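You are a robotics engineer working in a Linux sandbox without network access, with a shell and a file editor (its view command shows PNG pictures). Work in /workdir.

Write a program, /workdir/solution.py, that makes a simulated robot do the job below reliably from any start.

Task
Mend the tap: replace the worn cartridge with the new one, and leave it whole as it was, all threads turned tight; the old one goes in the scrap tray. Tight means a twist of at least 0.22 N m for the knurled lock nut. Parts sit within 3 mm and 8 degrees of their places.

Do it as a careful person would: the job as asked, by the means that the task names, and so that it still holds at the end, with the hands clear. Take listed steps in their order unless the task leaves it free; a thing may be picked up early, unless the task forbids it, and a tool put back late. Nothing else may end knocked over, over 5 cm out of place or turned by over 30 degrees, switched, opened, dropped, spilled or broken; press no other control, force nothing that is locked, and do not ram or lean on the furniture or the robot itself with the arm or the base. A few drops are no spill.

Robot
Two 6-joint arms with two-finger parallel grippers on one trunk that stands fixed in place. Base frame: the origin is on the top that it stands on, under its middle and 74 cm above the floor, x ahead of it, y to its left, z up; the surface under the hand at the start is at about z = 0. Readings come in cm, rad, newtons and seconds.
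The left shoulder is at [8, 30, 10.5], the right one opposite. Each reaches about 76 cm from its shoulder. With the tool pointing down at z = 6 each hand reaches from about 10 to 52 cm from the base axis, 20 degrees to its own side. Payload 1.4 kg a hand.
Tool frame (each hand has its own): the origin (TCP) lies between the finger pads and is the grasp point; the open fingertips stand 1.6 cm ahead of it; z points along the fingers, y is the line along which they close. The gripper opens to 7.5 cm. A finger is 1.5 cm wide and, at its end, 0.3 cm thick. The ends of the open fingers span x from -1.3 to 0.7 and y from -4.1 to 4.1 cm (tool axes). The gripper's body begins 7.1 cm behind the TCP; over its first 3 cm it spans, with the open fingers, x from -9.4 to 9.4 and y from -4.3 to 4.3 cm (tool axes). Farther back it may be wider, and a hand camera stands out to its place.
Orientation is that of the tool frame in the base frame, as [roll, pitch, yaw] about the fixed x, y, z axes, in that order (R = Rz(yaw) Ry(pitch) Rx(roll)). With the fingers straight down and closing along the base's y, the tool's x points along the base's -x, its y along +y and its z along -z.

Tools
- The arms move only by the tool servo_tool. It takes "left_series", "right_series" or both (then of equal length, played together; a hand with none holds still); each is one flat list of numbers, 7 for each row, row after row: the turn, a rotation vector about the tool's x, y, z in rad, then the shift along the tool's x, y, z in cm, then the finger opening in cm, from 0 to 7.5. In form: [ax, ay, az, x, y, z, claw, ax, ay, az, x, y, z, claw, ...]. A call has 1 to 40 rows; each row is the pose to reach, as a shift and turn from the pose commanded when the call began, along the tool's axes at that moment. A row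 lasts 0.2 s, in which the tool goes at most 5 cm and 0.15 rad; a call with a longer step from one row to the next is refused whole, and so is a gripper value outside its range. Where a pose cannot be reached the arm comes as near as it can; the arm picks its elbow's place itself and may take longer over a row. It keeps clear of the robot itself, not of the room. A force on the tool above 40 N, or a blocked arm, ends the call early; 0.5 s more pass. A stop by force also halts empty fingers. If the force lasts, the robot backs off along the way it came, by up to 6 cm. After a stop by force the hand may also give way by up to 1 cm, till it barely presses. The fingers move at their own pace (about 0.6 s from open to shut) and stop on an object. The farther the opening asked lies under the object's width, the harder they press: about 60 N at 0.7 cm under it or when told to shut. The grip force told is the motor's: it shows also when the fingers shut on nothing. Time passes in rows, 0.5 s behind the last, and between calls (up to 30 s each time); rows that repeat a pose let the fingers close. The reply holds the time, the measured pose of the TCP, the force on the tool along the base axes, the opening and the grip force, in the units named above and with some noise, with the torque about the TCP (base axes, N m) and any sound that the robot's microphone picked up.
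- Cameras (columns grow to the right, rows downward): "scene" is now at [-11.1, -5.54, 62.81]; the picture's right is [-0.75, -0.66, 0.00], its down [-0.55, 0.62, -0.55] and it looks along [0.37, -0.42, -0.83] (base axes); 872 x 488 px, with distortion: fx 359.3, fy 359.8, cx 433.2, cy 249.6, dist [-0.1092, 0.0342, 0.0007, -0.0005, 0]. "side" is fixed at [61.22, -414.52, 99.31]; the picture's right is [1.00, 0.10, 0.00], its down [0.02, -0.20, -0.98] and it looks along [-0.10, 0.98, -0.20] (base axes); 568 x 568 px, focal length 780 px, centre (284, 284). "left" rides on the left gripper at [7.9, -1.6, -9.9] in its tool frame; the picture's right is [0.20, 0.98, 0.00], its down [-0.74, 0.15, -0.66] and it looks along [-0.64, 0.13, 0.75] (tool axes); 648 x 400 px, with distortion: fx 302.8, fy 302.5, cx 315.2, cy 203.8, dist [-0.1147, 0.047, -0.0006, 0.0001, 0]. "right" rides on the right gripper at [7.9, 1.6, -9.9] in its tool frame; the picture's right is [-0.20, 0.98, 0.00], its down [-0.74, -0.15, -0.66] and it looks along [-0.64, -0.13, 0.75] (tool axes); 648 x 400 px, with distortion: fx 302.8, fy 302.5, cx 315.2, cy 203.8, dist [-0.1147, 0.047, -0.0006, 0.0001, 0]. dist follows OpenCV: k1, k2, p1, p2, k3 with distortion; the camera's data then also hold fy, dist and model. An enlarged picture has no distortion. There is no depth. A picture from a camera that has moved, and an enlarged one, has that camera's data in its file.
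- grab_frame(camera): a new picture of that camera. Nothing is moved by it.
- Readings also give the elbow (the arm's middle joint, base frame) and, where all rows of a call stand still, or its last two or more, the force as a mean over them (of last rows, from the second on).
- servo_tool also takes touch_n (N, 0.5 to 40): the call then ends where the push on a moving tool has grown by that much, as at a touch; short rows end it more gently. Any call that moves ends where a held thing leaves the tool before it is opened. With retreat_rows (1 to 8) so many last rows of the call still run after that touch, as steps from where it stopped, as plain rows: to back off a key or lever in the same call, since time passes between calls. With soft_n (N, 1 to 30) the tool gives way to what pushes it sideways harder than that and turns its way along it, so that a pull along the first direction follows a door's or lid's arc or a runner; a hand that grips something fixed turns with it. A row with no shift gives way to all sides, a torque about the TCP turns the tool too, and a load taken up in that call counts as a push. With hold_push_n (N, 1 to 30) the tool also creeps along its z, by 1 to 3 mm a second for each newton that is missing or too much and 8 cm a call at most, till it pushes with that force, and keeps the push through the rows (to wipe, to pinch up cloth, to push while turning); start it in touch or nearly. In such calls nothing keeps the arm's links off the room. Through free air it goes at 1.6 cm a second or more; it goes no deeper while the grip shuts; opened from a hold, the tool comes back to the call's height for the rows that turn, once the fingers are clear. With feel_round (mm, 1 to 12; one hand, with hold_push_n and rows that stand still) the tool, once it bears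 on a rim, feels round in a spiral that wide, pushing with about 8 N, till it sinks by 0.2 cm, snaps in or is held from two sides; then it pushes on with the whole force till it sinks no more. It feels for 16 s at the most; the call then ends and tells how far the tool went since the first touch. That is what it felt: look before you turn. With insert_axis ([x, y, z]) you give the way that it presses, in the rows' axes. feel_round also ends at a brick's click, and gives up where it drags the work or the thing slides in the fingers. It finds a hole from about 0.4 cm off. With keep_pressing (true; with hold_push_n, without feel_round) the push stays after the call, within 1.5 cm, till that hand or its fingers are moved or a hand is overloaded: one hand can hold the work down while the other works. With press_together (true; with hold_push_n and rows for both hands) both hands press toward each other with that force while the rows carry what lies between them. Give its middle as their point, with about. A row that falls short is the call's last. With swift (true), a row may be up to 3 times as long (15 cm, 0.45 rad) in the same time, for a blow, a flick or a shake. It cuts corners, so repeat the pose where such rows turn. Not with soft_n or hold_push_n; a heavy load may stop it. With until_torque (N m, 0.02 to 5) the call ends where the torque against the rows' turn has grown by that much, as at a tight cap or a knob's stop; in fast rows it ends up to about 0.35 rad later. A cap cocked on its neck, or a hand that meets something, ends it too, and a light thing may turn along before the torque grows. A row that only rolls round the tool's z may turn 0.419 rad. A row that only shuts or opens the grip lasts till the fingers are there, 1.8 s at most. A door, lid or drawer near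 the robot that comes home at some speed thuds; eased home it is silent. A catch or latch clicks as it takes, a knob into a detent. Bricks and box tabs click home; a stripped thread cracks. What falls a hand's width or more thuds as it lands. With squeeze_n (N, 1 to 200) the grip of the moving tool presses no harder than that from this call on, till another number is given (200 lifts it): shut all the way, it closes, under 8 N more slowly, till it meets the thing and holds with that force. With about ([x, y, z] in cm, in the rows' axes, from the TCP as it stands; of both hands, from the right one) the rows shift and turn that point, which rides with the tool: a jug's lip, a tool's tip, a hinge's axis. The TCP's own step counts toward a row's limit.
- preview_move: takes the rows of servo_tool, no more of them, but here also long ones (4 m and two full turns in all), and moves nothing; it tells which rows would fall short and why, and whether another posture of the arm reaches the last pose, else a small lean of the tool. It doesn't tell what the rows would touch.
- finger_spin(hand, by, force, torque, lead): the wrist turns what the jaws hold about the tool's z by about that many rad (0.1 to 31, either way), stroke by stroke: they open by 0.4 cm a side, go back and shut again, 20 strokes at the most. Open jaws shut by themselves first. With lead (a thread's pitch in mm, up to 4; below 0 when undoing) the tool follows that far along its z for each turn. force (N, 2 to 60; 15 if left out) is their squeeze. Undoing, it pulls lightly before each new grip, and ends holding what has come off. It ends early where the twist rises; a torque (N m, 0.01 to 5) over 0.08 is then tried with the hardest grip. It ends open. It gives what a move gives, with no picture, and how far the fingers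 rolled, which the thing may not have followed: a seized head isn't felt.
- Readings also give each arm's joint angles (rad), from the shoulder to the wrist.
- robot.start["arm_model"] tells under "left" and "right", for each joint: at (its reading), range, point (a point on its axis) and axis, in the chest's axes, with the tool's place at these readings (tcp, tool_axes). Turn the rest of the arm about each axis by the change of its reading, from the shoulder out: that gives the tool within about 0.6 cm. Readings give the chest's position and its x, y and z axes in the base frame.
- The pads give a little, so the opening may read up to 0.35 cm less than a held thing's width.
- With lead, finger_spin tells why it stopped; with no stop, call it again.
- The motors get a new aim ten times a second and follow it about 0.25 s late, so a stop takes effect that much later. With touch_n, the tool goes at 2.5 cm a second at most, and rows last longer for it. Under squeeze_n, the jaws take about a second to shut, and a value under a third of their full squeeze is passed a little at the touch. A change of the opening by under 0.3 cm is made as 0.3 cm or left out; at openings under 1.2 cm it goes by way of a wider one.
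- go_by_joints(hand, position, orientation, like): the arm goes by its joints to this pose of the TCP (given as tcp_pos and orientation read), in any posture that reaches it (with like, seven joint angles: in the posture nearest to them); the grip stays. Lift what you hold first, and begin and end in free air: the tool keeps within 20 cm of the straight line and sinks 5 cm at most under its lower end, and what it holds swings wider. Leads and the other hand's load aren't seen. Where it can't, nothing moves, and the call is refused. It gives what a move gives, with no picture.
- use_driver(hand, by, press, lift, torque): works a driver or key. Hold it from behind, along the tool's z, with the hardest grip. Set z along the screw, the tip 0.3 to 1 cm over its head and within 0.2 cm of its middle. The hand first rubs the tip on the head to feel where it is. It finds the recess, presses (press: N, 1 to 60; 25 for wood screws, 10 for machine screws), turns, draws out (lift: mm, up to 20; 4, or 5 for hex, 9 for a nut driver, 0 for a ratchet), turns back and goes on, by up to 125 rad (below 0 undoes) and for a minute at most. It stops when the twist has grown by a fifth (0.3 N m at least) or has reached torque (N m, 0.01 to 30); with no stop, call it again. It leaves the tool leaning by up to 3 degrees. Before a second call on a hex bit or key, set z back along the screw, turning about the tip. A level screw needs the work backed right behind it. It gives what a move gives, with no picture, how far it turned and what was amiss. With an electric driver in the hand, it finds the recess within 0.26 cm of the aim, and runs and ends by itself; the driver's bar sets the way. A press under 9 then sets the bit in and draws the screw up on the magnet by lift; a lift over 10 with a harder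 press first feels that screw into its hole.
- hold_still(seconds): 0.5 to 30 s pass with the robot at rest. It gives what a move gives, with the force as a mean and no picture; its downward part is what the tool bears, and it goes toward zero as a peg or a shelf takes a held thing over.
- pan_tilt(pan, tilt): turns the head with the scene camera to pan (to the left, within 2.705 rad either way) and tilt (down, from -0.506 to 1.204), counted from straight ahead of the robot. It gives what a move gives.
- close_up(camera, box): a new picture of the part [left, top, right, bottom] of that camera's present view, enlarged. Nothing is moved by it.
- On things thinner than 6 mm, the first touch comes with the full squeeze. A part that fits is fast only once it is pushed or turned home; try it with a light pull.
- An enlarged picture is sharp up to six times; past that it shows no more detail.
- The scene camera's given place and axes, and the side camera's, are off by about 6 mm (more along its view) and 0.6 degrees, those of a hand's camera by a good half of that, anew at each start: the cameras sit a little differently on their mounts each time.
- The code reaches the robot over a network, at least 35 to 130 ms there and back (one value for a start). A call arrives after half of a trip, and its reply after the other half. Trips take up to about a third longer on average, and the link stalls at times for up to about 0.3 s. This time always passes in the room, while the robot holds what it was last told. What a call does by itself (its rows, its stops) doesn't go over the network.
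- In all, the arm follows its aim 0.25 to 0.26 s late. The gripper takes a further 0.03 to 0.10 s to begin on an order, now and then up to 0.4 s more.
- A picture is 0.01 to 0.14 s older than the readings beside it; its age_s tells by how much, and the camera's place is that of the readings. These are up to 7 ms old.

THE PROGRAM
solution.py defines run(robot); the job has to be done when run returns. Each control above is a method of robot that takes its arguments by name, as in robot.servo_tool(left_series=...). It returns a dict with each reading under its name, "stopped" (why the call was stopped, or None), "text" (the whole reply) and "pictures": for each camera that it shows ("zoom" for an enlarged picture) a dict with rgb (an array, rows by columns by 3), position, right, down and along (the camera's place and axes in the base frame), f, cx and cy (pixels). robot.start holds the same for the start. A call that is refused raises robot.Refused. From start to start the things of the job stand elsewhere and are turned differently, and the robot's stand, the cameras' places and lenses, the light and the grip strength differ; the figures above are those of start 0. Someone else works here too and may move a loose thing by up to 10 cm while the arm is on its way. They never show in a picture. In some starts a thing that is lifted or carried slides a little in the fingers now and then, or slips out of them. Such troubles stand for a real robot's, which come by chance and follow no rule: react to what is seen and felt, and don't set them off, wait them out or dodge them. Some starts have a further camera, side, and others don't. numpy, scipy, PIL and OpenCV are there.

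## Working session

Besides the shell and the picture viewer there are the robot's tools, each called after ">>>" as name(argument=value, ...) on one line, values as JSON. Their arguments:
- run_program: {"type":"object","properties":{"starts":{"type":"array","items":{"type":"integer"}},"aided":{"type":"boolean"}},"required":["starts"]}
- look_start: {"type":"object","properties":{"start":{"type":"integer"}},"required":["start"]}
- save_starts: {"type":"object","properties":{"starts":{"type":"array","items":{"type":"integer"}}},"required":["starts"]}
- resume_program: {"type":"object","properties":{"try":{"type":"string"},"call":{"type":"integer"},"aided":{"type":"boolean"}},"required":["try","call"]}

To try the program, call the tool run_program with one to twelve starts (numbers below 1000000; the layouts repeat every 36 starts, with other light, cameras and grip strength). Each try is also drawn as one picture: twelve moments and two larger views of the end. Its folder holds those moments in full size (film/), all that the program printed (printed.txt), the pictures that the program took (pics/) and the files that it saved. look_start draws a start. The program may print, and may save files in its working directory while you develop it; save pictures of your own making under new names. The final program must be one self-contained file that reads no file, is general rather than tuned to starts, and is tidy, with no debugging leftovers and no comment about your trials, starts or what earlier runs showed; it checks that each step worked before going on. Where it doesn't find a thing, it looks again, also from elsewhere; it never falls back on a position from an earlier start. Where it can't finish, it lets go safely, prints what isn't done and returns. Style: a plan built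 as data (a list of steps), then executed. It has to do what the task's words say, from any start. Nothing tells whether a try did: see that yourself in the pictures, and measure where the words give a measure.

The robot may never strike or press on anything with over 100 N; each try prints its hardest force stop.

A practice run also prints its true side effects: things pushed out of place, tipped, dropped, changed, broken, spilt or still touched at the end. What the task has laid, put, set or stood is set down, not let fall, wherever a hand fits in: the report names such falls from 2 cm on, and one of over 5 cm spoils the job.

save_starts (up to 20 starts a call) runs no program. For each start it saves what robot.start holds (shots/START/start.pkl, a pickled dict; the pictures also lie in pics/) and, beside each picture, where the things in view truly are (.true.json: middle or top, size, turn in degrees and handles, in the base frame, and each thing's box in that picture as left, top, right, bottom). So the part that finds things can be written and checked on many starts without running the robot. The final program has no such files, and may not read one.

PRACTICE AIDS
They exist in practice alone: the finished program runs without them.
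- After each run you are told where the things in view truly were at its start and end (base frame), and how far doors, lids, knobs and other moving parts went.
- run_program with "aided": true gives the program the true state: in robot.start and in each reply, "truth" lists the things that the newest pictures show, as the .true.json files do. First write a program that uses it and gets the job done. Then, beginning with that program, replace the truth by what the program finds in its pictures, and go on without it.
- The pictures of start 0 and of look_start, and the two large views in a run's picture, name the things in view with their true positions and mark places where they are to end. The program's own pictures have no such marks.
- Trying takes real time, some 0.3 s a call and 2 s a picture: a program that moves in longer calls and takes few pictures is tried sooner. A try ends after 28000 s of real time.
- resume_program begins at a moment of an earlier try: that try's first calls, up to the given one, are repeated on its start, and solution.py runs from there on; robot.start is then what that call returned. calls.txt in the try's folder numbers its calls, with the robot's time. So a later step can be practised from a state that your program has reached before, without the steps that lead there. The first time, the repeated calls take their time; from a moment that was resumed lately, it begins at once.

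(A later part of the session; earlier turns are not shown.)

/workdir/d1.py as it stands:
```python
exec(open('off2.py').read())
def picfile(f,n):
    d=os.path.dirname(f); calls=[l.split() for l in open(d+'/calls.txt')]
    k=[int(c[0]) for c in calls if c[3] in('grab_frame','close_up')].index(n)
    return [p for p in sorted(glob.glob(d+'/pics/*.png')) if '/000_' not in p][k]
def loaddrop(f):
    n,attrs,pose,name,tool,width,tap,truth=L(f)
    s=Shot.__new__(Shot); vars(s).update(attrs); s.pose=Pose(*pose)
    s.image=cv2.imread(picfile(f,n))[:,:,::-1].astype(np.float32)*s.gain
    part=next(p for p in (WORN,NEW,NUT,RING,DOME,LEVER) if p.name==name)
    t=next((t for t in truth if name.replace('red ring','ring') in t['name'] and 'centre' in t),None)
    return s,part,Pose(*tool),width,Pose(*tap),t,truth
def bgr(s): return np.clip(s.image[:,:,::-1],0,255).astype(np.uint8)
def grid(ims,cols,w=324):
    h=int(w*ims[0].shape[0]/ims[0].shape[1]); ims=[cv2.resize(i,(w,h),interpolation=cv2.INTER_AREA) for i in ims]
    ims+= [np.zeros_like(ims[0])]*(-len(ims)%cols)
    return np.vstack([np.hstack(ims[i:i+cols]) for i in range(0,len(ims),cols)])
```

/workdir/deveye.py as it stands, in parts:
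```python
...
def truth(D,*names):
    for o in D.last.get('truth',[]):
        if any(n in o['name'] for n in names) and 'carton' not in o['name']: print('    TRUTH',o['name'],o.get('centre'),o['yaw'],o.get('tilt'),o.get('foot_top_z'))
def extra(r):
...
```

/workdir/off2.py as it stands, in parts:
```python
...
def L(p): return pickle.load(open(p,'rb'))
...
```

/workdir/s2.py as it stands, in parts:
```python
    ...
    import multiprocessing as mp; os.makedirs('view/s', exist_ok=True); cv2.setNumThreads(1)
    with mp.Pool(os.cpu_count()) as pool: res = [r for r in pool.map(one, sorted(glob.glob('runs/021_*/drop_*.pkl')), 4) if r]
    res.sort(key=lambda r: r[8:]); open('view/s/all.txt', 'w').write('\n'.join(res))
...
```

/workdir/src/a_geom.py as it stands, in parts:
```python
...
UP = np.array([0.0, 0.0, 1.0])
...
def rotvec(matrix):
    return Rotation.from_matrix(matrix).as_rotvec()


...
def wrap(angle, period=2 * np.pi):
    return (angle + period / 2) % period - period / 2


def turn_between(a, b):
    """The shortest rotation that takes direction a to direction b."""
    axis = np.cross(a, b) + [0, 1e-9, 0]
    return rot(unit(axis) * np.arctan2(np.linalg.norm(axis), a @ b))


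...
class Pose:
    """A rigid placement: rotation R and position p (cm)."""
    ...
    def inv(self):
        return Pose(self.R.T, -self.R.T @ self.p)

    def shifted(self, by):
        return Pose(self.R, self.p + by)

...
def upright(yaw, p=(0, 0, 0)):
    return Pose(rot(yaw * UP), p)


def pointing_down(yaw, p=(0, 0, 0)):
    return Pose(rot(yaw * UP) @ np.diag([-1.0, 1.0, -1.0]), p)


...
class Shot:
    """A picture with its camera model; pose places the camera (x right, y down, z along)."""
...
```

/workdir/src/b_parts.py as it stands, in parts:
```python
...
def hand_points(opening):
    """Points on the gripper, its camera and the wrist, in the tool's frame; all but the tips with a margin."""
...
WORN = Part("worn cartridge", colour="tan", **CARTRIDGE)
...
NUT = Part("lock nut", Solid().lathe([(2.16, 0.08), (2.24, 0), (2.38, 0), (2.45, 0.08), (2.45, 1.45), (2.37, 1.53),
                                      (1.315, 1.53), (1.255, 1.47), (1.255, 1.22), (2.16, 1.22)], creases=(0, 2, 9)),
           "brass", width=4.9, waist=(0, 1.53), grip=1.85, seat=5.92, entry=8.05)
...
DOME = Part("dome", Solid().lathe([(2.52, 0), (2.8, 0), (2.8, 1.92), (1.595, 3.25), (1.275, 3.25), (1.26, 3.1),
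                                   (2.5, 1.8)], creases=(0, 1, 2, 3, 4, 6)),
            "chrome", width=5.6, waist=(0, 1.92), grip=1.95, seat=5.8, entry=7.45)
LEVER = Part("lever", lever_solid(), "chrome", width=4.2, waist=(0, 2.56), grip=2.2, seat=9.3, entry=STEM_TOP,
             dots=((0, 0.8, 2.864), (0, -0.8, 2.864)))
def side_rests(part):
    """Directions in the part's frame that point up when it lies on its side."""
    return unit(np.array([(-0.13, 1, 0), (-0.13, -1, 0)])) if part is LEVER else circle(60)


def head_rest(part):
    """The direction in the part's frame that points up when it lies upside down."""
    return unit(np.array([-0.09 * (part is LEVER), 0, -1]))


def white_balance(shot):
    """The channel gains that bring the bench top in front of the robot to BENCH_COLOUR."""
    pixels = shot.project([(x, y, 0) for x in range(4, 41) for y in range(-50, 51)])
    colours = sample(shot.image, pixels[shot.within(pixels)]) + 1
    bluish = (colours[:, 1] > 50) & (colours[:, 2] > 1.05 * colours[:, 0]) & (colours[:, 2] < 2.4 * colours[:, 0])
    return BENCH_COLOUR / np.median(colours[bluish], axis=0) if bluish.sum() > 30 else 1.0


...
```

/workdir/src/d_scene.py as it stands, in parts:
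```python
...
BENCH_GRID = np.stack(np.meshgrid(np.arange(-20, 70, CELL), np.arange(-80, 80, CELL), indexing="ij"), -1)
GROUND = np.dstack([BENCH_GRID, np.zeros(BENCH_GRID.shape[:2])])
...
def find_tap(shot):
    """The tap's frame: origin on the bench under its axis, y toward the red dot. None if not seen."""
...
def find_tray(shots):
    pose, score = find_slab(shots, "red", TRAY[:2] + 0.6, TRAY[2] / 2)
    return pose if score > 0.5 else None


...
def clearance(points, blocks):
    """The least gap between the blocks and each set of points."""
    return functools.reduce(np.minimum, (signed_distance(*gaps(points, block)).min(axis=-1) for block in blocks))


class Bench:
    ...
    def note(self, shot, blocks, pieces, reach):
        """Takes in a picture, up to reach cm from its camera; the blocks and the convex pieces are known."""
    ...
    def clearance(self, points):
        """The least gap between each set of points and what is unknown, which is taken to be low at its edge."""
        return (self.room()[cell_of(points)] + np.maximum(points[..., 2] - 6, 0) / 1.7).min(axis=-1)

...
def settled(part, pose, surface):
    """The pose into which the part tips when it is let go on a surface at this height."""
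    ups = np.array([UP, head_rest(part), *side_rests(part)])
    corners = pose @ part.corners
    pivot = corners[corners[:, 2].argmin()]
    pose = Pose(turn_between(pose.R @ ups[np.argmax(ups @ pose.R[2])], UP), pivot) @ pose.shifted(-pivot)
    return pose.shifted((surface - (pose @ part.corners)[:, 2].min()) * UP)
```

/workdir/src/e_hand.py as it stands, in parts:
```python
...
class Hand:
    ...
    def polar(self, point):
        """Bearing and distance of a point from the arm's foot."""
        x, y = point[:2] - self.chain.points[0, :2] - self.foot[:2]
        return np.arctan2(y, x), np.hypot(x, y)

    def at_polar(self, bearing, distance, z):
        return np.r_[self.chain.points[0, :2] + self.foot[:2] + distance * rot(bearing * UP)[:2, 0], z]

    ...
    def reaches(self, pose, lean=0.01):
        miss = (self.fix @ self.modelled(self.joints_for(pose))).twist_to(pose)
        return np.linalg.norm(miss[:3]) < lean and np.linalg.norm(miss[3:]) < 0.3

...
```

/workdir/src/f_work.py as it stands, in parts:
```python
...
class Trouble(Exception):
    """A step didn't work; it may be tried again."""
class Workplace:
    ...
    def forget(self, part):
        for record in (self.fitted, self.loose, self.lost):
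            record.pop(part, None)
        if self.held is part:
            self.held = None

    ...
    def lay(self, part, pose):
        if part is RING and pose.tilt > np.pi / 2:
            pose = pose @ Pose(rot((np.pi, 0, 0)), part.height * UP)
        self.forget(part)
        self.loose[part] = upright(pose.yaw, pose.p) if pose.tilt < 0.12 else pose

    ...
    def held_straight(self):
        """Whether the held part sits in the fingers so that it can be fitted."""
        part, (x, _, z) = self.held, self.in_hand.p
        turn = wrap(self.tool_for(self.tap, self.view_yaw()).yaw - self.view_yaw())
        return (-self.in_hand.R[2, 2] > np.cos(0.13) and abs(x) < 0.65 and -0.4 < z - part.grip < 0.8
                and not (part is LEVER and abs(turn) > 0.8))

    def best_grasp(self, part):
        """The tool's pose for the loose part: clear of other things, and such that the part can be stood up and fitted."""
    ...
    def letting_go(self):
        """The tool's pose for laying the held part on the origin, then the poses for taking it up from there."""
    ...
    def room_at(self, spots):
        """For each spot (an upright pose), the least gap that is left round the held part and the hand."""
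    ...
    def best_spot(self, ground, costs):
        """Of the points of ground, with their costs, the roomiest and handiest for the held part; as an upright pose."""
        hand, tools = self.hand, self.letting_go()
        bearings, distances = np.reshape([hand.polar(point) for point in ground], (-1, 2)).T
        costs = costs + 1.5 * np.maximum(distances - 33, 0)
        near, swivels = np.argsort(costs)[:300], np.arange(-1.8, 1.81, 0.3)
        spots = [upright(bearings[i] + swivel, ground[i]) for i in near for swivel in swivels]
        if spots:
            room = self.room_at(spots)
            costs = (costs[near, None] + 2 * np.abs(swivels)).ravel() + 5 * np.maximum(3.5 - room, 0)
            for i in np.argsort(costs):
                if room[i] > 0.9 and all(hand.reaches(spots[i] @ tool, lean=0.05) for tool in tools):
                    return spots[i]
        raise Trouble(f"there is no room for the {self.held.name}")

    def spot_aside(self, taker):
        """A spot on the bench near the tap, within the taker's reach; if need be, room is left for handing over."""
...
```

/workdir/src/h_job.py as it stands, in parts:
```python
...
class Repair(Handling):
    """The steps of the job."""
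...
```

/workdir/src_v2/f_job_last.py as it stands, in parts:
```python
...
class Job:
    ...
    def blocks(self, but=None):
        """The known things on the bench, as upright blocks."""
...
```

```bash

    def regrip_nut(self, yaw, squeeze):
        self.hand.set_opening(NUT.opening)
        self.roll(yaw, turn=0.25, swift=True)
        if not self.shut_on(NUT, squeeze):
            self.lose(NUT)
            raise Trouble("the fingers missed the lock nut")

    def unscrew(self):
        """Turns the nut, stroke by stroke, till a light pull lifts it. Returns the grasp."""
        low, high = self.stroke_ends()
        free = NUT.seat + THREAD_LENGTH
        for _ in range(12):
            self.regrip_nut(low, SQUEEZE)
            rise = min((high - low) / (2 * np.pi) * THREAD_PITCH, max(free + 0.03 - self.fitted[NUT], 0))
            self.roll(high, rise)
            self.fitted[NUT] += rise
            grasp, before = self.grasp_at(NUT, self.on_axis(self.fitted[NUT]), high), self.hand.tool.p[2]
            if self.fitted[NUT] > free - 0.05:
                self.move(grasp.shifted(0.7 * UP), step=0.15, touch_n=12)
                risen = self.hand.tool.p[2] - before
                if risen > 0.35:
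                    self.fitted[NUT] += risen
                    return grasp.shifted(risen * UP)
        self.hand.set_opening(NUT.opening)
        raise Trouble("the lock nut doesn't come loose")

    # Fitting parts

    def line_up(self):
        """Measures tap and part afresh. Returns the tool's pose at the entry, or None if the part is askew."""
        if self.measure_held(self.sight()) and self.held_straight():
            return self.tool_for(self.on_axis(self.held.entry), self.view_yaw())

    def lower_on(self, part, rest):
        """Brings the part over the tap and lowers it till it bears, with its foot at about the height rest."""
        above = part.clear - part.entry
        for _ in range(5):
            self.fetch(part, self.fitter)
            goal = self.tool_for(self.on_axis(part.entry), self.view_yaw())
            self.travel(goal.shifted((above + 2.0) * UP))
            self.sink(goal, (above + 1.3,))
            goal = self.line_up()
            if goal and above:
                goal = self.sink(goal, (above + 0.7, above + 0.2, 1.2)) and self.line_up()
            if goal and self.hover_at_entry(goal):
                self.move(goal.shifted((rest - part.entry - 0.4) * UP), step=0.15, touch_n=9, hold=0)
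                if self.held_pose().p[2] < rest + 0.25:
                    return
            self.rise_to(part.clear + part.grip + 1.5)
            if goal is None:
                self.put_aside(part)
        raise Trouble(f"the {part.name} doesn't go on")

    def hover_at_entry(self, goal):
        """Sinks till the part is about to enter, anew if it comes out off the axis."""
        for again in range(4):
            if again:
                self.move(goal.shifted(1.3 * UP), step=0.5, hold=0)
                self.move(goal.shifted(0.8 * UP), step=0.4, hold=0)
            if not self.sink(goal, (0.8, 0.5, 0.25)[bool(again):]):
                return False
            if np.linalg.norm((self.held_pose().p - self.tap.p)[:2]) < 0.08:
                break
        return True

    def leave_on_tap(self):
        part, height = self.held, self.held_pose().p[2]
        self.forget(part)
        self.fitted[part] = max(height, part.seat)
        self.hand.set_opening(part.opening)

    def confirm(self, part):
        """Rises and checks that the part sits in its place."""
        self.rise_to(max(self.fitted[part] + part.height, STEM_TOP) + 2.5)
        seen = self.on_tap(part)
        if (seen is None or np.linalg.norm(seen.p) > (0.12 if part is NUT else 0.22) or seen.tilt > 0.08
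                or (part is LEVER and abs(seen.yaw) > 0.1)):
            raise Trouble(f"the {part.name} doesn't sit right")
        self.fitted[part] = part.seat

    def put_on(self, part):
        self.lower_on(part, part.seat)
        self.leave_on_tap()
        self.confirm(part)

    def snap_on(self, part):
        """Sets the part on the tap and presses it home, harder if it isn't heard to snap."""
        self.fitter.heard = ""
        self.lower_on(part, part.seat + 0.25)
        for push in (20, 26, 32):
            self.hand.rebase()
            self.move(self.hand.tool.shifted(-1.0 * UP), step=0.1, touch_n=push)
            if "snap" in self.hand.heard:
                break
        self.leave_on_tap()
        self.confirm(part)

    def screw_on(self, part):
        """Sets the nut on its thread, runs it down with a light grip and tightens it."""
        self.lower_on(part, part.seat + THREAD_LENGTH)
        self.leave_on_tap()
        self.fitted[part] = part.seat + THREAD_LENGTH
        low, high = self.stroke_ends()
        for _ in range(12):
            self.regrip_nut(high, 15)
            drop = min((high - low) / (2 * np.pi) * THREAD_PITCH, self.fitted[part] - part.seat)
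            stopped = self.roll(low, -drop - 0.15, until_torque=0.25)
            self.fitted[part] -= drop * min((high - self.wrist_yaw()) / (high - low), 1)
            if stopped and self.tighten():
                return self.confirm(part)
        self.hand.set_opening(part.opening)
        raise Trouble("the lock nut doesn't get tight")

    def tighten(self):
        """Twists the nut by small steps till the wrist, standing still, reads the torque for tight."""
        self.regrip_nut(self.hand.polar(self.tap.p)[0], 60)
        start, readings = self.hand.aim, [0.0]
        for step in range(1, 19):
            self.hand.play([start @ upright(0.03 * step)] * 4, [0.0] * 4)
            readings.append(self.hand.twist)
            if min(readings[-2:]) > TIGHT - 0.1 and readings[-1] > TIGHT:
                break
        self.hand.play([self.hand.aim @ upright(-0.06)] * 2, [0.0] * 2)
        self.hand.set_opening(NUT.opening)
        return readings[-1] > TIGHT

    def give_up(self):
        """Lays down what is held, on a free spot or else where the hand is, and takes the hand away."""
        with contextlib.suppress(Exception):
            if self.held:
                self.set_aside(self.hand)
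        with contextlib.suppress(Exception):
            if self.held:
                self.move(self.hand.tool.shifted(-self.hand.tool.p[2] * UP), step=0.3, touch_n=8)
                self.lose(self.held)
                self.hand.set_opening(7.5)
        with contextlib.suppress(Exception):
            self.withdraw()


# ---------------------------------------------------------------- the plan

ATTEMPTS = 6

PLAN = [
    ("find the tap", Repair.survey),
    ("pull off the lever", Repair.take, LEVER),
    ("put the lever aside", Repair.put_aside, LEVER),
    ("pull off the dome", Repair.take, DOME),
    ("put the dome aside", Repair.put_aside, DOME),
    ("lift off the red ring", Repair.take, RING),
    ("put the red ring aside", Repair.put_aside, RING),
    ("unscrew the lock nut", Repair.take, NUT),
    ("put the lock nut aside", Repair.put_aside, NUT),
    ("draw out the worn cartridge", Repair.take, WORN),
    ("put the worn cartridge in the scrap tray", Repair.discard, WORN),
    ("put in the new cartridge", Repair.put_on, NEW),
    ("screw the lock nut tight", Repair.screw_on, NUT),
    ("put on the red ring", Repair.put_on, RING),
    ("press on the dome", Repair.snap_on, DOME),
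    ("press on the lever", Repair.snap_on, LEVER),
    ("take the hand away", Repair.withdraw),
]


def carry_out(repair, what, action, *arguments):
    """Tries a step till it works. Returns whether it did."""
    for _ in range(ATTEMPTS):
        try:
            action(repair, *arguments)
            return True
        except Exception as trouble:
            print(f"{what}: {trouble}")
    return False


def run(robot):
    repair = Repair(robot)
    for done, step in enumerate(PLAN):
        if not carry_out(repair, *step):
            repair.give_up()
            print("Not done: " + "; ".join(what for what, *_ in PLAN[done:]) + ".")
            return
    print("The tap is mended.")
E
cat > devrun.py <<'E'
import traceback, io, base64
def overlay(shot, part, pose, screens, name, text=""):
    im = np.clip(255 * (shot.image[:, :, ::-1] / 255) ** .8, 0, 255).astype(np.uint8)
    for u in shot.project(pose @ seen_outline(shot, part.solid, pose, screens)[0]): cv2.circle(im, (int(u[0] * 16), int(u[1] * 16)), 18, (0, 255, 0), -1, cv2.LINE_AA, 4)
    cv2.putText(im, text, (5, 25), 0, 0.8, (0, 255, 255), 2); cv2.imwrite(name, im)
def where(pose):
    w = REF[0].inv() @ pose
    return f"{w.p} yaw {np.degrees(w.yaw):.1f} tilt {np.degrees(w.tilt):.1f}"
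_fit_part = fit_part
def fit_part(shot, part, guess, axes, spreads, screens, reach=0.6):
    t = time.process_time(); fit = _fit_part(shot, part, guess, axes, spreads, screens, reach); n = SPY[0].n
    H = JOB[0].hand or JOB[0].hands[1]
    d = guess.twist_to(fit.pose); loc = H.tool.inv() @ fit.pose
    log(f"   fit#{n} {part.name} sup {fit.support:.2f} tap", where(fit.pose), "| tool", loc.p, np.degrees(loc.R[:2, 2]).round(1), f"moved {np.linalg.norm(d[3:]):.2f} cpu {time.process_time() - t:.1f}")
    if fit.support >= BEST.get(n, 0): BEST[n] = fit.support; overlay(shot, part, fit.pose, screens, f"fit_{n:03d}.jpg", f"{n} {fit.support:.2f}")
    pickle.dump((n, {k: v for k, v in vars(shot).items() if k not in ("image", "pose")}, (shot.pose.R, shot.pose.p), part.name, (guess.R, guess.p), axes, spreads, (H.tool.R, H.tool.p), H.width, (REF[0].R, REF[0].p), len(screens), reach), open(f"fit_{n:03d}.pkl", "wb"))
    return fit
BEST = {}
_sight = Hand.sight_tap
def sight_tap(self, tap, reach=1.0):
    REF[0] = tap; before = self.tool; s = _sight(self, tap, reach); d = before.twist_to(self.tool)
    log(f"   see#{SPY[0].n}", s is not None, np.degrees(d[:3]), d[3:], *(("dq", np.degrees(self.offsets), self.foot, self.mount.p) if len(self.views) < 4 else ()))
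    return s
Hand.sight_tap = sight_tap
def spy_on(cls, name, after):
    inner = getattr(cls, name)
    def outer(self, *a, **k):
        t = time.process_time(); r = inner(self, *a, **k); after(self, r, time.process_time() - t, *a); return r
    setattr(cls, name, outer)
def true_of(part):
    t = tru(SPY[0], part.name.replace("red ring", "ring").replace("lock nut", "nut"))
    return f"TRUE {t['centre']} yaw {t['yaw']} tilt {t.get('tilt')}" if t else "TRUE ?"
def _sightings(self, r, dt, part, view, around, reach):
    log(f"   sightings#{SPY[0].n} {part.name} around {around} reach {reach} cpu {dt:.1f}", true_of(part))
    for k, s in enumerate(r):
        log("      ", " | ".join(f"{f.support:.2f} {f.pose @ part.middle} tilt {np.degrees(f.pose.tilt):.0f}" for f in s.fits))
        overlay(s.shot, part, s.fits[0].pose, s.screens, f"seek_{SPY[0].n:03d}_{k}.jpg", f"{SPY[0].n} {s.fits[0].support:.2f}")
spy_on(Handling, "sightings", _sightings)
spy_on(Handling, "bear_out", lambda self, r, dt, part, s: log("   bear_out", r, *((self.loose[part] @ part.middle, where(self.loose[part])) if r else ()), true_of(part)))
def lean_of(pose): return np.degrees(rotvec(pointing_down(pose.yaw).R.T @ pose.R))[:2].round(0)
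def _grasp(self, r, dt, part):
    g = self.loose[part].inv() @ r
    log(f"   grasp {part.name} at {r.p} swivel {wrap(r.yaw - self.hand.polar(r.p)[0]):.2f} lean {lean_of(r)} grip angle {np.degrees(np.arccos(np.clip(-g.R[2, 2], -1, 1))):.0f} cpu {dt:.1f}")
spy_on(Workplace, "best_grasp", _grasp)
def draw_map(self, name, extra=()):
    b = self.bench; im = np.zeros(b.bare.shape + (3,), np.uint8); im[b.shaded] = (90, 60, 0); im[b.bare] = (200, 170, 140); im[b.strange] = (0, 0, 220); im[b.strange & b.bare] = (0, 200, 255)
    for block in self.blocks() + self.robot_blocks(): im[gaps(GROUND, block)[0] < 0.2] = (0, 120, 0)
    for p in extra: im[cell_of(p)] = (255, 0, 255)
    cv2.imwrite(name, cv2.resize(im[::-1, ::-1], None, fx=2, fy=2, interpolation=cv2.INTER_NEAREST))
def _spot(self, r, dt, *a):
    t = r @ self.letting_go()[0]
    log(f"   spot {self.held.name} at {r.p} r {self.hand.polar(r.p)[1]:.0f} swivel {wrap(r.yaw - self.hand.polar(r.p)[0]):.2f} lean {lean_of(t)} part tilt {np.degrees((t @ self.in_hand).tilt):.0f} room {self.room_at([r])[0]:.1f} cpu {dt:.1f}")
    draw_map(self, f"map_{SPY[0].n:03d}.png", [t @ hand_points(self.held.opening), t @ self.in_hand @ self.held.filling])
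spy_on(Workplace, "best_spot", _spot)
spy_on(Handling, "lay_down", lambda self, r, dt, spot: log("   laid", {p.name: (true_of(p)) for p in LAID[-1:]}))
LAID = []
spy_on(Workplace, "lay", lambda self, r, dt, part, pose: LAID.append(part))
SPY = [None]; JOB = [None]
NAMED = {k: v for k, v in globals().items() if (isinstance(v, type) and v.__module__ == __name__) or isinstance(v, Part)}
NAMED.update(Fit=Fit, Block=Block, Sighting=Sighting)
class Saver(pickle.Pickler):
    def persistent_id(s, o): return "robot" if isinstance(o, Spy) else next((k for k, v in NAMED.items() if v is o), None)
class Loader(pickle.Unpickler):
    def persistent_load(s, k): return SPY[0] if k == "robot" else NAMED[k]
def do_step(job, i, what, action, *args):
    robot = SPY[0]
    for attempt in range(ATTEMPTS):
        log("==", i, what, attempt, f"call {robot.n} real {time.time() - T0:.0f}")
        try: action(job, *args); break
        except Trouble as e: log("!! TROUBLE", e); print("trouble:", what, e)
        except Exception: log("!! ERROR", traceback.format_exc()); print(traceback.format_exc()[-500:])
    else: print("GAVE UP", what); log("!! GAVE UP"); return False
    if args: log("   TRUTH", args[0].name, true_of(args[0]))
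    return True
T0 = time.time()
def run(robot):
    robot = SPY[0] = Spy(robot); first = 0
    if RESUME:
        first, robot.n, job = Loader(io.BytesIO(base64.b64decode(RESUME))).load(); REF[0] = job.tap
        for h in job.hands:
            if "right_tcp_pos" in robot.start: h.take_readings(robot.start)
        if "time" in robot.start: robot.t = robot.start["time"]
    else: job = Repair(robot)
    JOB[0] = job; HANDS.update({h.side: h for h in job.hands})
    try:
        if 'experiment' in globals(): return experiment(job)
        for i, step in list(enumerate(PLAN))[first:]:
            Saver(open(f"state_{i:02d}_{robot.n}.pkl", "wb")).dump((i, robot.n, job))
            if not do_step(job, i, *step): return job.give_up()
            if i >= LAST: return
    except Exception:
        log(traceback.format_exc()); print(traceback.format_exc()[-700:])
E
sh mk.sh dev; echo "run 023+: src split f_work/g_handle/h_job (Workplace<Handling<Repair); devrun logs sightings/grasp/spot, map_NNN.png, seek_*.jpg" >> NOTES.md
```

```text
2174 solution.py
```

```bash
cd /workdir; cat > g1.py <<'E'
exec(open('d1.py').read())
import time
def make(s):
    class R: start=L(f'shots/{s}/start.pkl')
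    job=Repair(R); pic=R.start['pictures']['scene']; shot=Shot(pic,white_balance(Shot(pic)))
    job.tap=find_tap(shot); job.tray=find_tray([shot]); job.hand=job.fitter=min(job.hands,key=lambda h:h.polar(job.tap.p)[1])
    job.note(shot); job.bench.bare|= (BENCH_GRID[...,0]<36)&(BENCH_GRID[...,0]>-5)&(abs(BENCH_GRID[...,1])<60); job.bench.strange&=BENCH_GRID[...,0]>36
    return job
def lean_of(pose): return np.degrees(rotvec(pointing_down(pose.yaw).R.T @ pose.R))[:2].round(0)
def settle(job,part,pose,verbose=True):
    out=[]; job.lay(part,pose); H=job.hand
    for k in range(6):
        t=time.time()
        try: g=job.best_grasp(part)
        except Trouble as e: return out+[str(e)],False
        pts=g@hand_points(part.opening); gap=clearance(pts,job.blocks(but=part))
        job.in_hand=g.inv()@job.loose[part]; job.forget(part); job.held=part
        if job.held_straight(): job.held=None; return out+[f'straight'],True
        try: spot=job.spot_aside(H)
        except Trouble as e: job.held=None; return out+[f'pick{lean_of(g)} '+str(e)],False
        tool=spot@job.letting_go()[0]; p=tool@job.in_hand
        out.append(f'pick{lean_of(g)} sw{wrap(g.yaw-H.polar(g.p)[0]):.1f} z{pts[:,2].min():.1f} gap{gap:.1f} > put{lean_of(tool)} tilt{np.degrees(p.tilt):.0f} z{(tool@hand_points(part.opening))[:,2].min():.1f} {time.time()-t:.0f}s')
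        job.lay(part,settled(part,p,0))
    return out,False
def case(a):
    name,kind,yaw,place=a; part=globals()[name]
    job=make(0); job.fitted={WORN:3.6} if not part.keyed else {}
    up={'up':UP,'head':head_rest(part),'side':side_rests(part)[0]}[kind]
    pose=upright(yaw)@Pose(turn_between(up,UP)); pose=pose.shifted(np.r_[place,0]-np.r_[(pose@part.pinch)[:2],(pose@part.corners)[:,2].min()])
    out,ok=settle(job,part,pose)
    return f"{'ok ' if ok else 'BAD'} {name} {kind} {yaw:.1f} {place} n{len(out)-1}: "+' | '.join(out)
if __name__=='__main__':
    import multiprocessing as mp
    cases=[(n,k,y,p) for n,ks in (('NEW',['side']),('NUT',['head','side']),('DOME',['head','side']),('LEVER',['up','head','side']),('RING',['side'])) for k in ks for y in ((0,1.5,3,4.6) if n=='LEVER' or k=='side' else (0,)) for p in ((33,-16),)]
    with mp.Pool(2) as pool:
        for r in pool.imap(case,cases): print(r)
E
OMP_NUM_THREADS=1 OPENBLAS_NUM_THREADS=1 timeout 560 python3 g1.py 2>&1 | cut -c1-330
```

```text
ok  NEW side 0.0 (33, -16) n1: pick[  0. -38.] sw-0.5 z0.8 gap1.2 > put[-0. 52.] tilt0 z0.2 2s | straight
ok  NEW side 1.5 (33, -16) n1: pick[ 12. -38.] sw1.0 z0.3 gap1.4 > put[-0. 52.] tilt0 z0.2 2s | straight
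ok  NEW side 3.0 (33, -16) n1: pick[ 0. 34.] sw-0.6 z0.2 gap3.6 > put[  0. -56.] tilt0 z2.5 1s | straight
ok  NEW side 4.6 (33, -16) n1: pick[ 0. 34.] sw1.0 z0.2 gap1.0 > put[  0. -56.] tilt0 z2.5 1s | straight
BAD NUT head 0.0 (33, -16) n0: pick[  0. -48.] there is no room for the lock nut
ok  NUT side 0.0 (33, -16) n1: pick[-11. -42.] sw-0.5 z0.9 gap2.0 > put[ 2. 30.] tilt18 z0.6 1s | straight
ok  NUT side 1.5 (33, -16) n1: pick[ -0. -38.] sw1.0 z1.7 gap1.0 > put[-0. 34.] tilt18 z0.1 1s | straight
ok  NUT side 3.0 (33, -16) n1: pick[-18.  26.] sw-0.6 z0.6 gap3.4 > put[  0. -52.] tilt12 z0.2 1s | straight
ok  NUT side 4.6 (33, -16) n1: pick[-6. 34.] sw1.0 z0.5 gap0.9 > put[ -1. -50.] tilt6 z0.1 1s | straight
BAD DOME head 0.0 (33, -16) n0: pick[  0. -52.] there is no room for the dome
ok  DOME side 0.0 (33, -16) n1: pick[ -6. -38.] sw-0.5 z1.5 gap2.2 > put[-2. 34.] tilt18 z0.1 1s | straight
ok  DOME side 1.5 (33, -16) n1: pick[ -0. -38.] sw1.0 z1.9 gap1.2 > put[-0. 34.] tilt18 z0.4 1s | straight
ok  DOME side 3.0 (33, -16) n1: pick[-6. 18.] sw-0.6 z1.6 gap3.7 > put[ -2. -54.] tilt18 z0.2 1s | straight
ok  DOME side 4.6 (33, -16) n1: pick[-6. 34.] sw1.0 z0.7 gap1.2 > put[ -1. -50.] tilt6 z0.3 1s | straight
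ok  LEVER up 0.0 (33, -16) n0: straight
ok  LEVER up 1.5 (33, -16) n0: straight
ok  LEVER up 3.0 (33, -16) n1: pick[ -0. -12.] sw2.0 z0.5 gap1.4 > put[  0. -12.] tilt0 z0.5 2s | straight
ok  LEVER up 4.6 (33, -16) n0: straight
BAD LEVER head 0.0 (33, -16) n0: pick[ 5. 35.] there is no room for the lever
BAD LEVER head 1.5 (33, -16) n0: pick[-5. 31.] there is no room for the lever
BAD LEVER head 3.0 (33, -16) n0: pick[-5. 31.] there is no room for the lever
BAD LEVER head 4.6 (33, -16) n0: pick[ 4. 37.] there is no room for the lever
ok  LEVER side 0.0 (33, -16) n1: pick[-19. -42.] sw1.2 z0.1 gap0.6 > put[ 2. 30.] tilt18 z0.1 1s | straight
BAD LEVER side 1.5 (33, -16) n0: pick[  1. -22.] there is no room for the lever
BAD LEVER side 3.0 (33, -16) n0: pick[  1. -22.] there is no room for the lever
ok  LEVER side 4.6 (33, -16) n1: pick[-19. -42.] sw-0.5 z0.1 gap1.1 > put[ 2. 30.] tilt18 z0.1 2s | straight
ok  RING side 0.0 (33, -16) n1: pick[-11. -42.] sw-0.5 z0.5 gap1.5 > put[ 2. 30.] tilt18 z0.3 1s | straight
ok  RING side 1.5 (33, -16) n1: pick[ 0. 22.] sw1.0 z1.2 gap1.4 > put[  0. -50.] tilt162 z0.2 1s | straight
ok  RING side 3.0 (33, -16) n1: pick[-17. -42.] sw-0.6 z0.2 gap0.8 > put[ 0. 30.] tilt162 z0.4 1s | straight
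ok  RING side 4.6 (33, -16) n1: pick[-6. 30.] sw1.0 z0.8 gap1.1 > put[ -1. -48.] tilt12 z0.1 1s | straight
```

```bash
cd /workdir; cat > g2.py <<'E'
from g1 import *
job=make(0); job.fitted={WORN:3.6}; H=job.hand
for part in (NUT,DOME,LEVER):
    pose=Pose(turn_between(head_rest(part),UP)); pose=pose.shifted(np.r_[33,-16,0]-np.r_[(pose@part.pinch)[:2],(pose@part.corners)[:,2].min()])
    job.lay(part,pose); g=job.best_grasp(part); job.in_hand=g.inv()@pose; job.forget(part); job.held=part
    tools=job.letting_go(); print(part.name,[(lean_of(t),t.p,(t@hand_points(part.opening))[:,2].min()) for t in tools],np.degrees((tools[0]@job.in_hand).tilt))
    for r in (20,24,28,32,36):
        print(r,' '.join(''.join('x' if H.reaches(upright(0.3+sw,H.at_polar(0.3,r,0))@t,lean=.05) else '.' for t in tools) for sw in np.arange(-1.8,1.81,.3)))
    G=GROUND[::3,::3].reshape(-1,3); G=np.array([p for p in G if 20<H.polar(p)[1]<33])
    for sw in (-1.5,-1.2,-.9,.9,1.2,1.5):
        room=job.room_at([upright(H.polar(p)[0]+sw,p) for p in G]); print(sw,(room>.9).sum(),room.max(),G[room.argmax()])
    job.held=None
draw=np.zeros(job.bench.bare.shape+(3,),np.uint8); draw[job.bench.room()>0]=200
E
python3 g2.py
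```

```text
lock nut [(array([ 0., 37.]), array([0.967, 0.   , 3.394]), np.float64(0.6104071832328057)), (array([  0., -52.]), array([-0.783,  0.   ,  3.121]), np.float64(1.2280470736181712)), (array([ 0., 39.]), array([0.629, 0.   , 3.277]), np.float64(0.14747702156255782))] 95.00000000456195
20 x.x x.x xxx xxx xxx xxx xxx xxx xxx xxx xxx x.x x.x
24 x.x x.x xxx xxx xxx xx. .x. xx. xxx xxx xxx x.x x.x
28 x.x xxx xxx xxx .x. .x. .x. .x. .x. xxx xxx xxx x.x
32 x.x xxx xxx .x. .x. .x. .x. .x. .x. .x. xxx xxx x.x
36 x.x xxx xxx .x. .x. .x. .x. .x. .x. .x. xxx xxx x.x
-1.5 26 3.5 [ 17.5 -56.    0. ]
-1.2 13 3.0835319929404132 [ 14.5 -54.5   0. ]
-0.9 9 2.108210865676959 [ 11.5 -53.    0. ]
0.9 33 5.0 [ 13. -56.   0.]
1.2 32 4.213762141140948 [ 13.  -60.5   0. ]
1.5 29 3.6082108656769587 [ 13. -62.   0.]
dome [(array([ 0., 38.]), array([1.12 , 0.   , 3.556]), np.float64(0.5959357355343653)), (array([  0., -52.]), array([-0.783,  0.   ,  3.398]), np.float64(1.5045503502181)), (array([ 0., 39.]), array([0.629, 0.   , 3.554]), np.float64(0.4239802981624865))] 90.00000000000001
20 x.x x.x xxx xxx xxx xxx xxx xxx xxx xxx xxx x.x x.x
24 x.x x.x xxx xxx xxx .x. .x. .x. xxx xxx xxx x.x x.x
28 x.x xxx xxx xxx .x. .x. .x. .x. .x. xxx xxx xxx x.x
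32 x.x xxx xxx .x. .x. .x. .x. .x. .x. .x. xxx xxx x.x
36 x.x xxx xxx .x. .x. .x. .x. .x. .x. .x. xxx xxx x.x
-1.5 26 3.5 [ 17.5 -56.    0. ]
-1.2 22 2.9720375366205003 [ 14.5 -54.5   0. ]
-0.9 12 2.2708598519122107 [ 11.5 -53.    0. ]
0.9 33 4.930169971381344 [ 13. -56.   0.]
1.2 32 4.326139502870185 [ 13.  -60.5   0. ]
1.5 29 3.5 [ 11.5 -62.    0. ]
lever [(array([ -4., -54.]), array([-1.841, -0.059,  2.815]), np.float64(0.0597878540766299)), (array([  0., -52.]), array([-0.783,  0.   ,  2.704]), np.float64(0.8109815347065044)), (array([ 0., 39.]), array([0.629, 0.   , 2.86 ]), np.float64(-0.26958851734910905))] 89.99999999999997
20 ..x ..x xxx xxx xxx xxx xxx xxx xxx xxx xxx ..x ..x
24 ..x ..x xxx xxx xxx xxx xx. xxx xxx xxx xxx ..x ..x
28 ..x .xx xxx xxx xx. xx. xx. xx. xx. xxx xxx xxx ..x
32 ..x xxx xxx xx. xx. xx. xx. xx. xx. xx. xxx xxx ..x
36 ..x xxx xxx xx. xx. xx. xx. xx. xx. xx. xxx xxx ..x
-1.5 21 3.0 [ 16.  -54.5   0. ]
-1.2 12 2.8521113872849084 [ 14.5 -54.5   0. ]
-0.9 4 1.5 [ 13. -53.   0.]
0.9 28 4.5 [ 13. -56.   0.]
1.2 32 4.0 [ 13.  -60.5   0. ]
1.5 28 3.5 [ 13. -62.   0.]
```

```bash
cd /workdir; python3 - <<'E'
p='src/f_work.py'; s=open(p).read()
a=s.index("        near, swivels = np.argsort(costs)[:300]"); b=s.index('        raise Trouble(f"there is no room')
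s=s[:a]+'''        order, swivels = np.argsort(costs), np.arange(-1.8, 1.81, 0.3)
        for near in (order[i:i + 250] for i in range(0, len(order), 250)):
            spots = [upright(bearings[i] + swivel, ground[i]) for i in near for swivel in swivels]
            room = self.room_at(spots)
            for i in np.argsort((costs[near, None] + 2 * np.abs(swivels)).ravel() + 5 * np.maximum(3.5 - room, 0)):
                if room[i] > 0.9 and all(hand.reaches(spots[i] @ tool, lean=0.05) for tool in tools):
                    return spots[i]
'''+s[b:]
open(p,'w').write(s)
E
sed -i "s/for n,ks in (.*) for k in ks/for n,ks in (('NUT',['head']),('DOME',['head']),('LEVER',['head','side'])) for k in ks/" g1.py
OMP_NUM_THREADS=1 OPENBLAS_NUM_THREADS=1 timeout 560 python3 g1.py 2>&1 | cut -c1-430
python3 - <<'E'
exec(open('/workdir/d1.py').read())
import collections
c=collections.defaultdict(list); seen=set()
for f in sorted(glob.glob('runs/021_*/drop_*.pkl')):
    n,attrs,pose,name,tool,width,tap,truth=L(f)
    t=next((t for t in truth if name.replace('red ring','ring') in t['name'] and 'centre' in t),None)
    if t and (f[:17],name,tuple(t['centre'])) not in seen: seen.add((f[:17],name,tuple(t['centre']))); c[name].append((t['tilt'],t['foot_top_z'][0]))
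for k,v in c.items(): print(k,sorted(v))
E
```

```text
ok  NUT head 0.0 (33, -16) n2: pick[  0. -48.] sw-0.1 z0.3 gap0.5 > put[ 0. 37.] tilt95 z0.6 2s | pick[  0. -46.] sw-0.6 z1.7 gap1.7 > put[-1. 32.] tilt12 z0.1 1s | straight
ok  DOME head 0.0 (33, -16) n2: pick[  0. -52.] sw0.0 z1.4 gap0.8 > put[ 0. 38.] tilt90 z0.6 3s | pick[ -6. -46.] sw-0.6 z1.5 gap1.8 > put[ 0. 32.] tilt12 z0.5 1s | straight
ok  LEVER head 0.0 (33, -16) n2: pick[ 5. 35.] sw0.9 z0.7 gap1.3 > put[ -4. -54.] tilt90 z0.1 2s | pick[-18. -46.] sw-1.6 z0.1 gap0.6 > put[ 2. 26.] tilt18 z0.1 1s | straight
ok  LEVER head 1.5 (33, -16) n3: pick[-5. 31.] sw-0.4 z1.1 gap3.7 > put[ -1. -53.] tilt95 z0.5 3s | pick[ 1. -6.] sw-1.6 z1.3 gap1.1 > put[ 1. -1.] tilt85 z1.3 3s | pick[ 19. -42.] sw-0.6 z0.1 gap1.2 > put[-2. 30.] tilt18 z0.1 1s | straight
ok  LEVER head 3.0 (33, -16) n3: pick[-5. 31.] sw1.0 z1.1 gap1.3 > put[ -1. -53.] tilt95 z0.5 2s | pick[ 1. -6.] sw-1.6 z1.3 gap1.1 > put[ 1. -1.] tilt85 z1.3 2s | pick[ 19. -42.] sw-0.6 z0.1 gap1.2 > put[-2. 30.] tilt18 z0.1 1s | straight
BAD LEVER head 4.6 (33, -16) n5: pick[ 4. 37.] sw-1.1 z0.3 gap2.7 > put[-21. -49.] tilt90 z0.1 2s | pick[  1. -22.] sw-0.6 z1.1 gap3.4 > put[  1. -27.] tilt85 z1.2 2s | pick[  1. -22.] sw-0.6 z1.1 gap3.5 > put[  1. -27.] tilt85 z1.2 2s | pick[  1. -22.] sw-0.6 z1.1 gap3.5 > put[  1. -27.] tilt85 z1.2 2s | pick[  1. -22.] sw-0.6 z1.1 gap3.5 > put[  1. -27.] tilt85 z1.2 2s | pick[  1. -22.] sw-0.6 z1.1 gap3.5 > put[  1. -27.] ti
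ok  LEVER side 0.0 (33, -16) n1: pick[-19. -42.] sw1.2 z0.1 gap0.6 > put[ 2. 30.] tilt18 z0.1 1s | straight
BAD LEVER side 1.5 (33, -16) n5: pick[  1. -22.] sw-0.4 z1.1 gap2.1 > put[  1. -27.] tilt85 z1.2 2s | pick[  1. -22.] sw-0.6 z1.1 gap3.5 > put[  1. -27.] tilt85 z1.2 2s | pick[  1. -22.] sw-0.6 z1.1 gap3.5 > put[  1. -27.] tilt85 z1.2 3s | pick[  1. -22.] sw-0.6 z1.1 gap3.5 > put[  1. -27.] tilt85 z1.2 3s | pick[  1. -22.] sw-0.6 z1.1 gap3.5 > put[  1. -27.] tilt85 z1.2 3s | pick[  1. -22.] sw-0.6 z1.1 gap3.5 > put[  1. -27.] 
BAD LEVER side 3.0 (33, -16) n5: pick[  1. -22.] sw1.1 z1.1 gap1.0 > put[  1. -27.] tilt85 z1.2 3s | pick[  1. -22.] sw-0.6 z1.1 gap3.5 > put[  1. -27.] tilt85 z1.2 2s | pick[  1. -22.] sw-0.6 z1.1 gap3.5 > put[  1. -27.] tilt85 z1.2 2s | pick[  1. -22.] sw-0.6 z1.1 gap3.5 > put[  1. -27.] tilt85 z1.2 2s | pick[  1. -22.] sw-0.6 z1.1 gap3.5 > put[  1. -27.] tilt85 z1.2 2s | pick[  1. -22.] sw-0.6 z1.1 gap3.5 > put[  1. -27.] t
ok  LEVER side 4.6 (33, -16) n1: pick[-19. -42.] sw-0.5 z0.1 gap1.1 > put[ 2. 30.] tilt18 z0.1 1s | straight
lever [(0, 0.0), (0, 0.0), (0, 0.4), (84, -0.3), (90, -1.1), (90, -1.1), (175, -1.1), (175, -1.1), (175, -1.1), (175, -1.1), (175, -1.1), (175, -1.1)]
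dome [(0, 0.0), (0, 0.0), (0, 0.0), (0, 0.0), (0, 5.9), (0, 5.9), (36, 5.9), (90, -1.0), (163, -0.4), (180, 0.0), (180, 0.0), (180, 0.0)]
red ring [(0, 0.0), (0, 0.0), (0, 0.0), (0, 0.0), (0, 3.6), (0, 3.6), (30, 7.5), (180, 0.0), (180, 0.0)]
lock nut [(0, 0.0), (0, 0.0), (0, 0.0), (0, 3.6), (169, -0.1), (180, 0.0), (180, 0.0), (180, 0.0)]
worn cartridge [(32, 5.3), (49, 4.9), (61, -0.5), (65, 5.3), (90, -0.9), (90, -0.8), (90, -0.7), (90, -0.6)]
new cartridge [(0, 0.0), (0, 0.0), (71, 5.3), (90, -0.9), (90, -0.9)]
```

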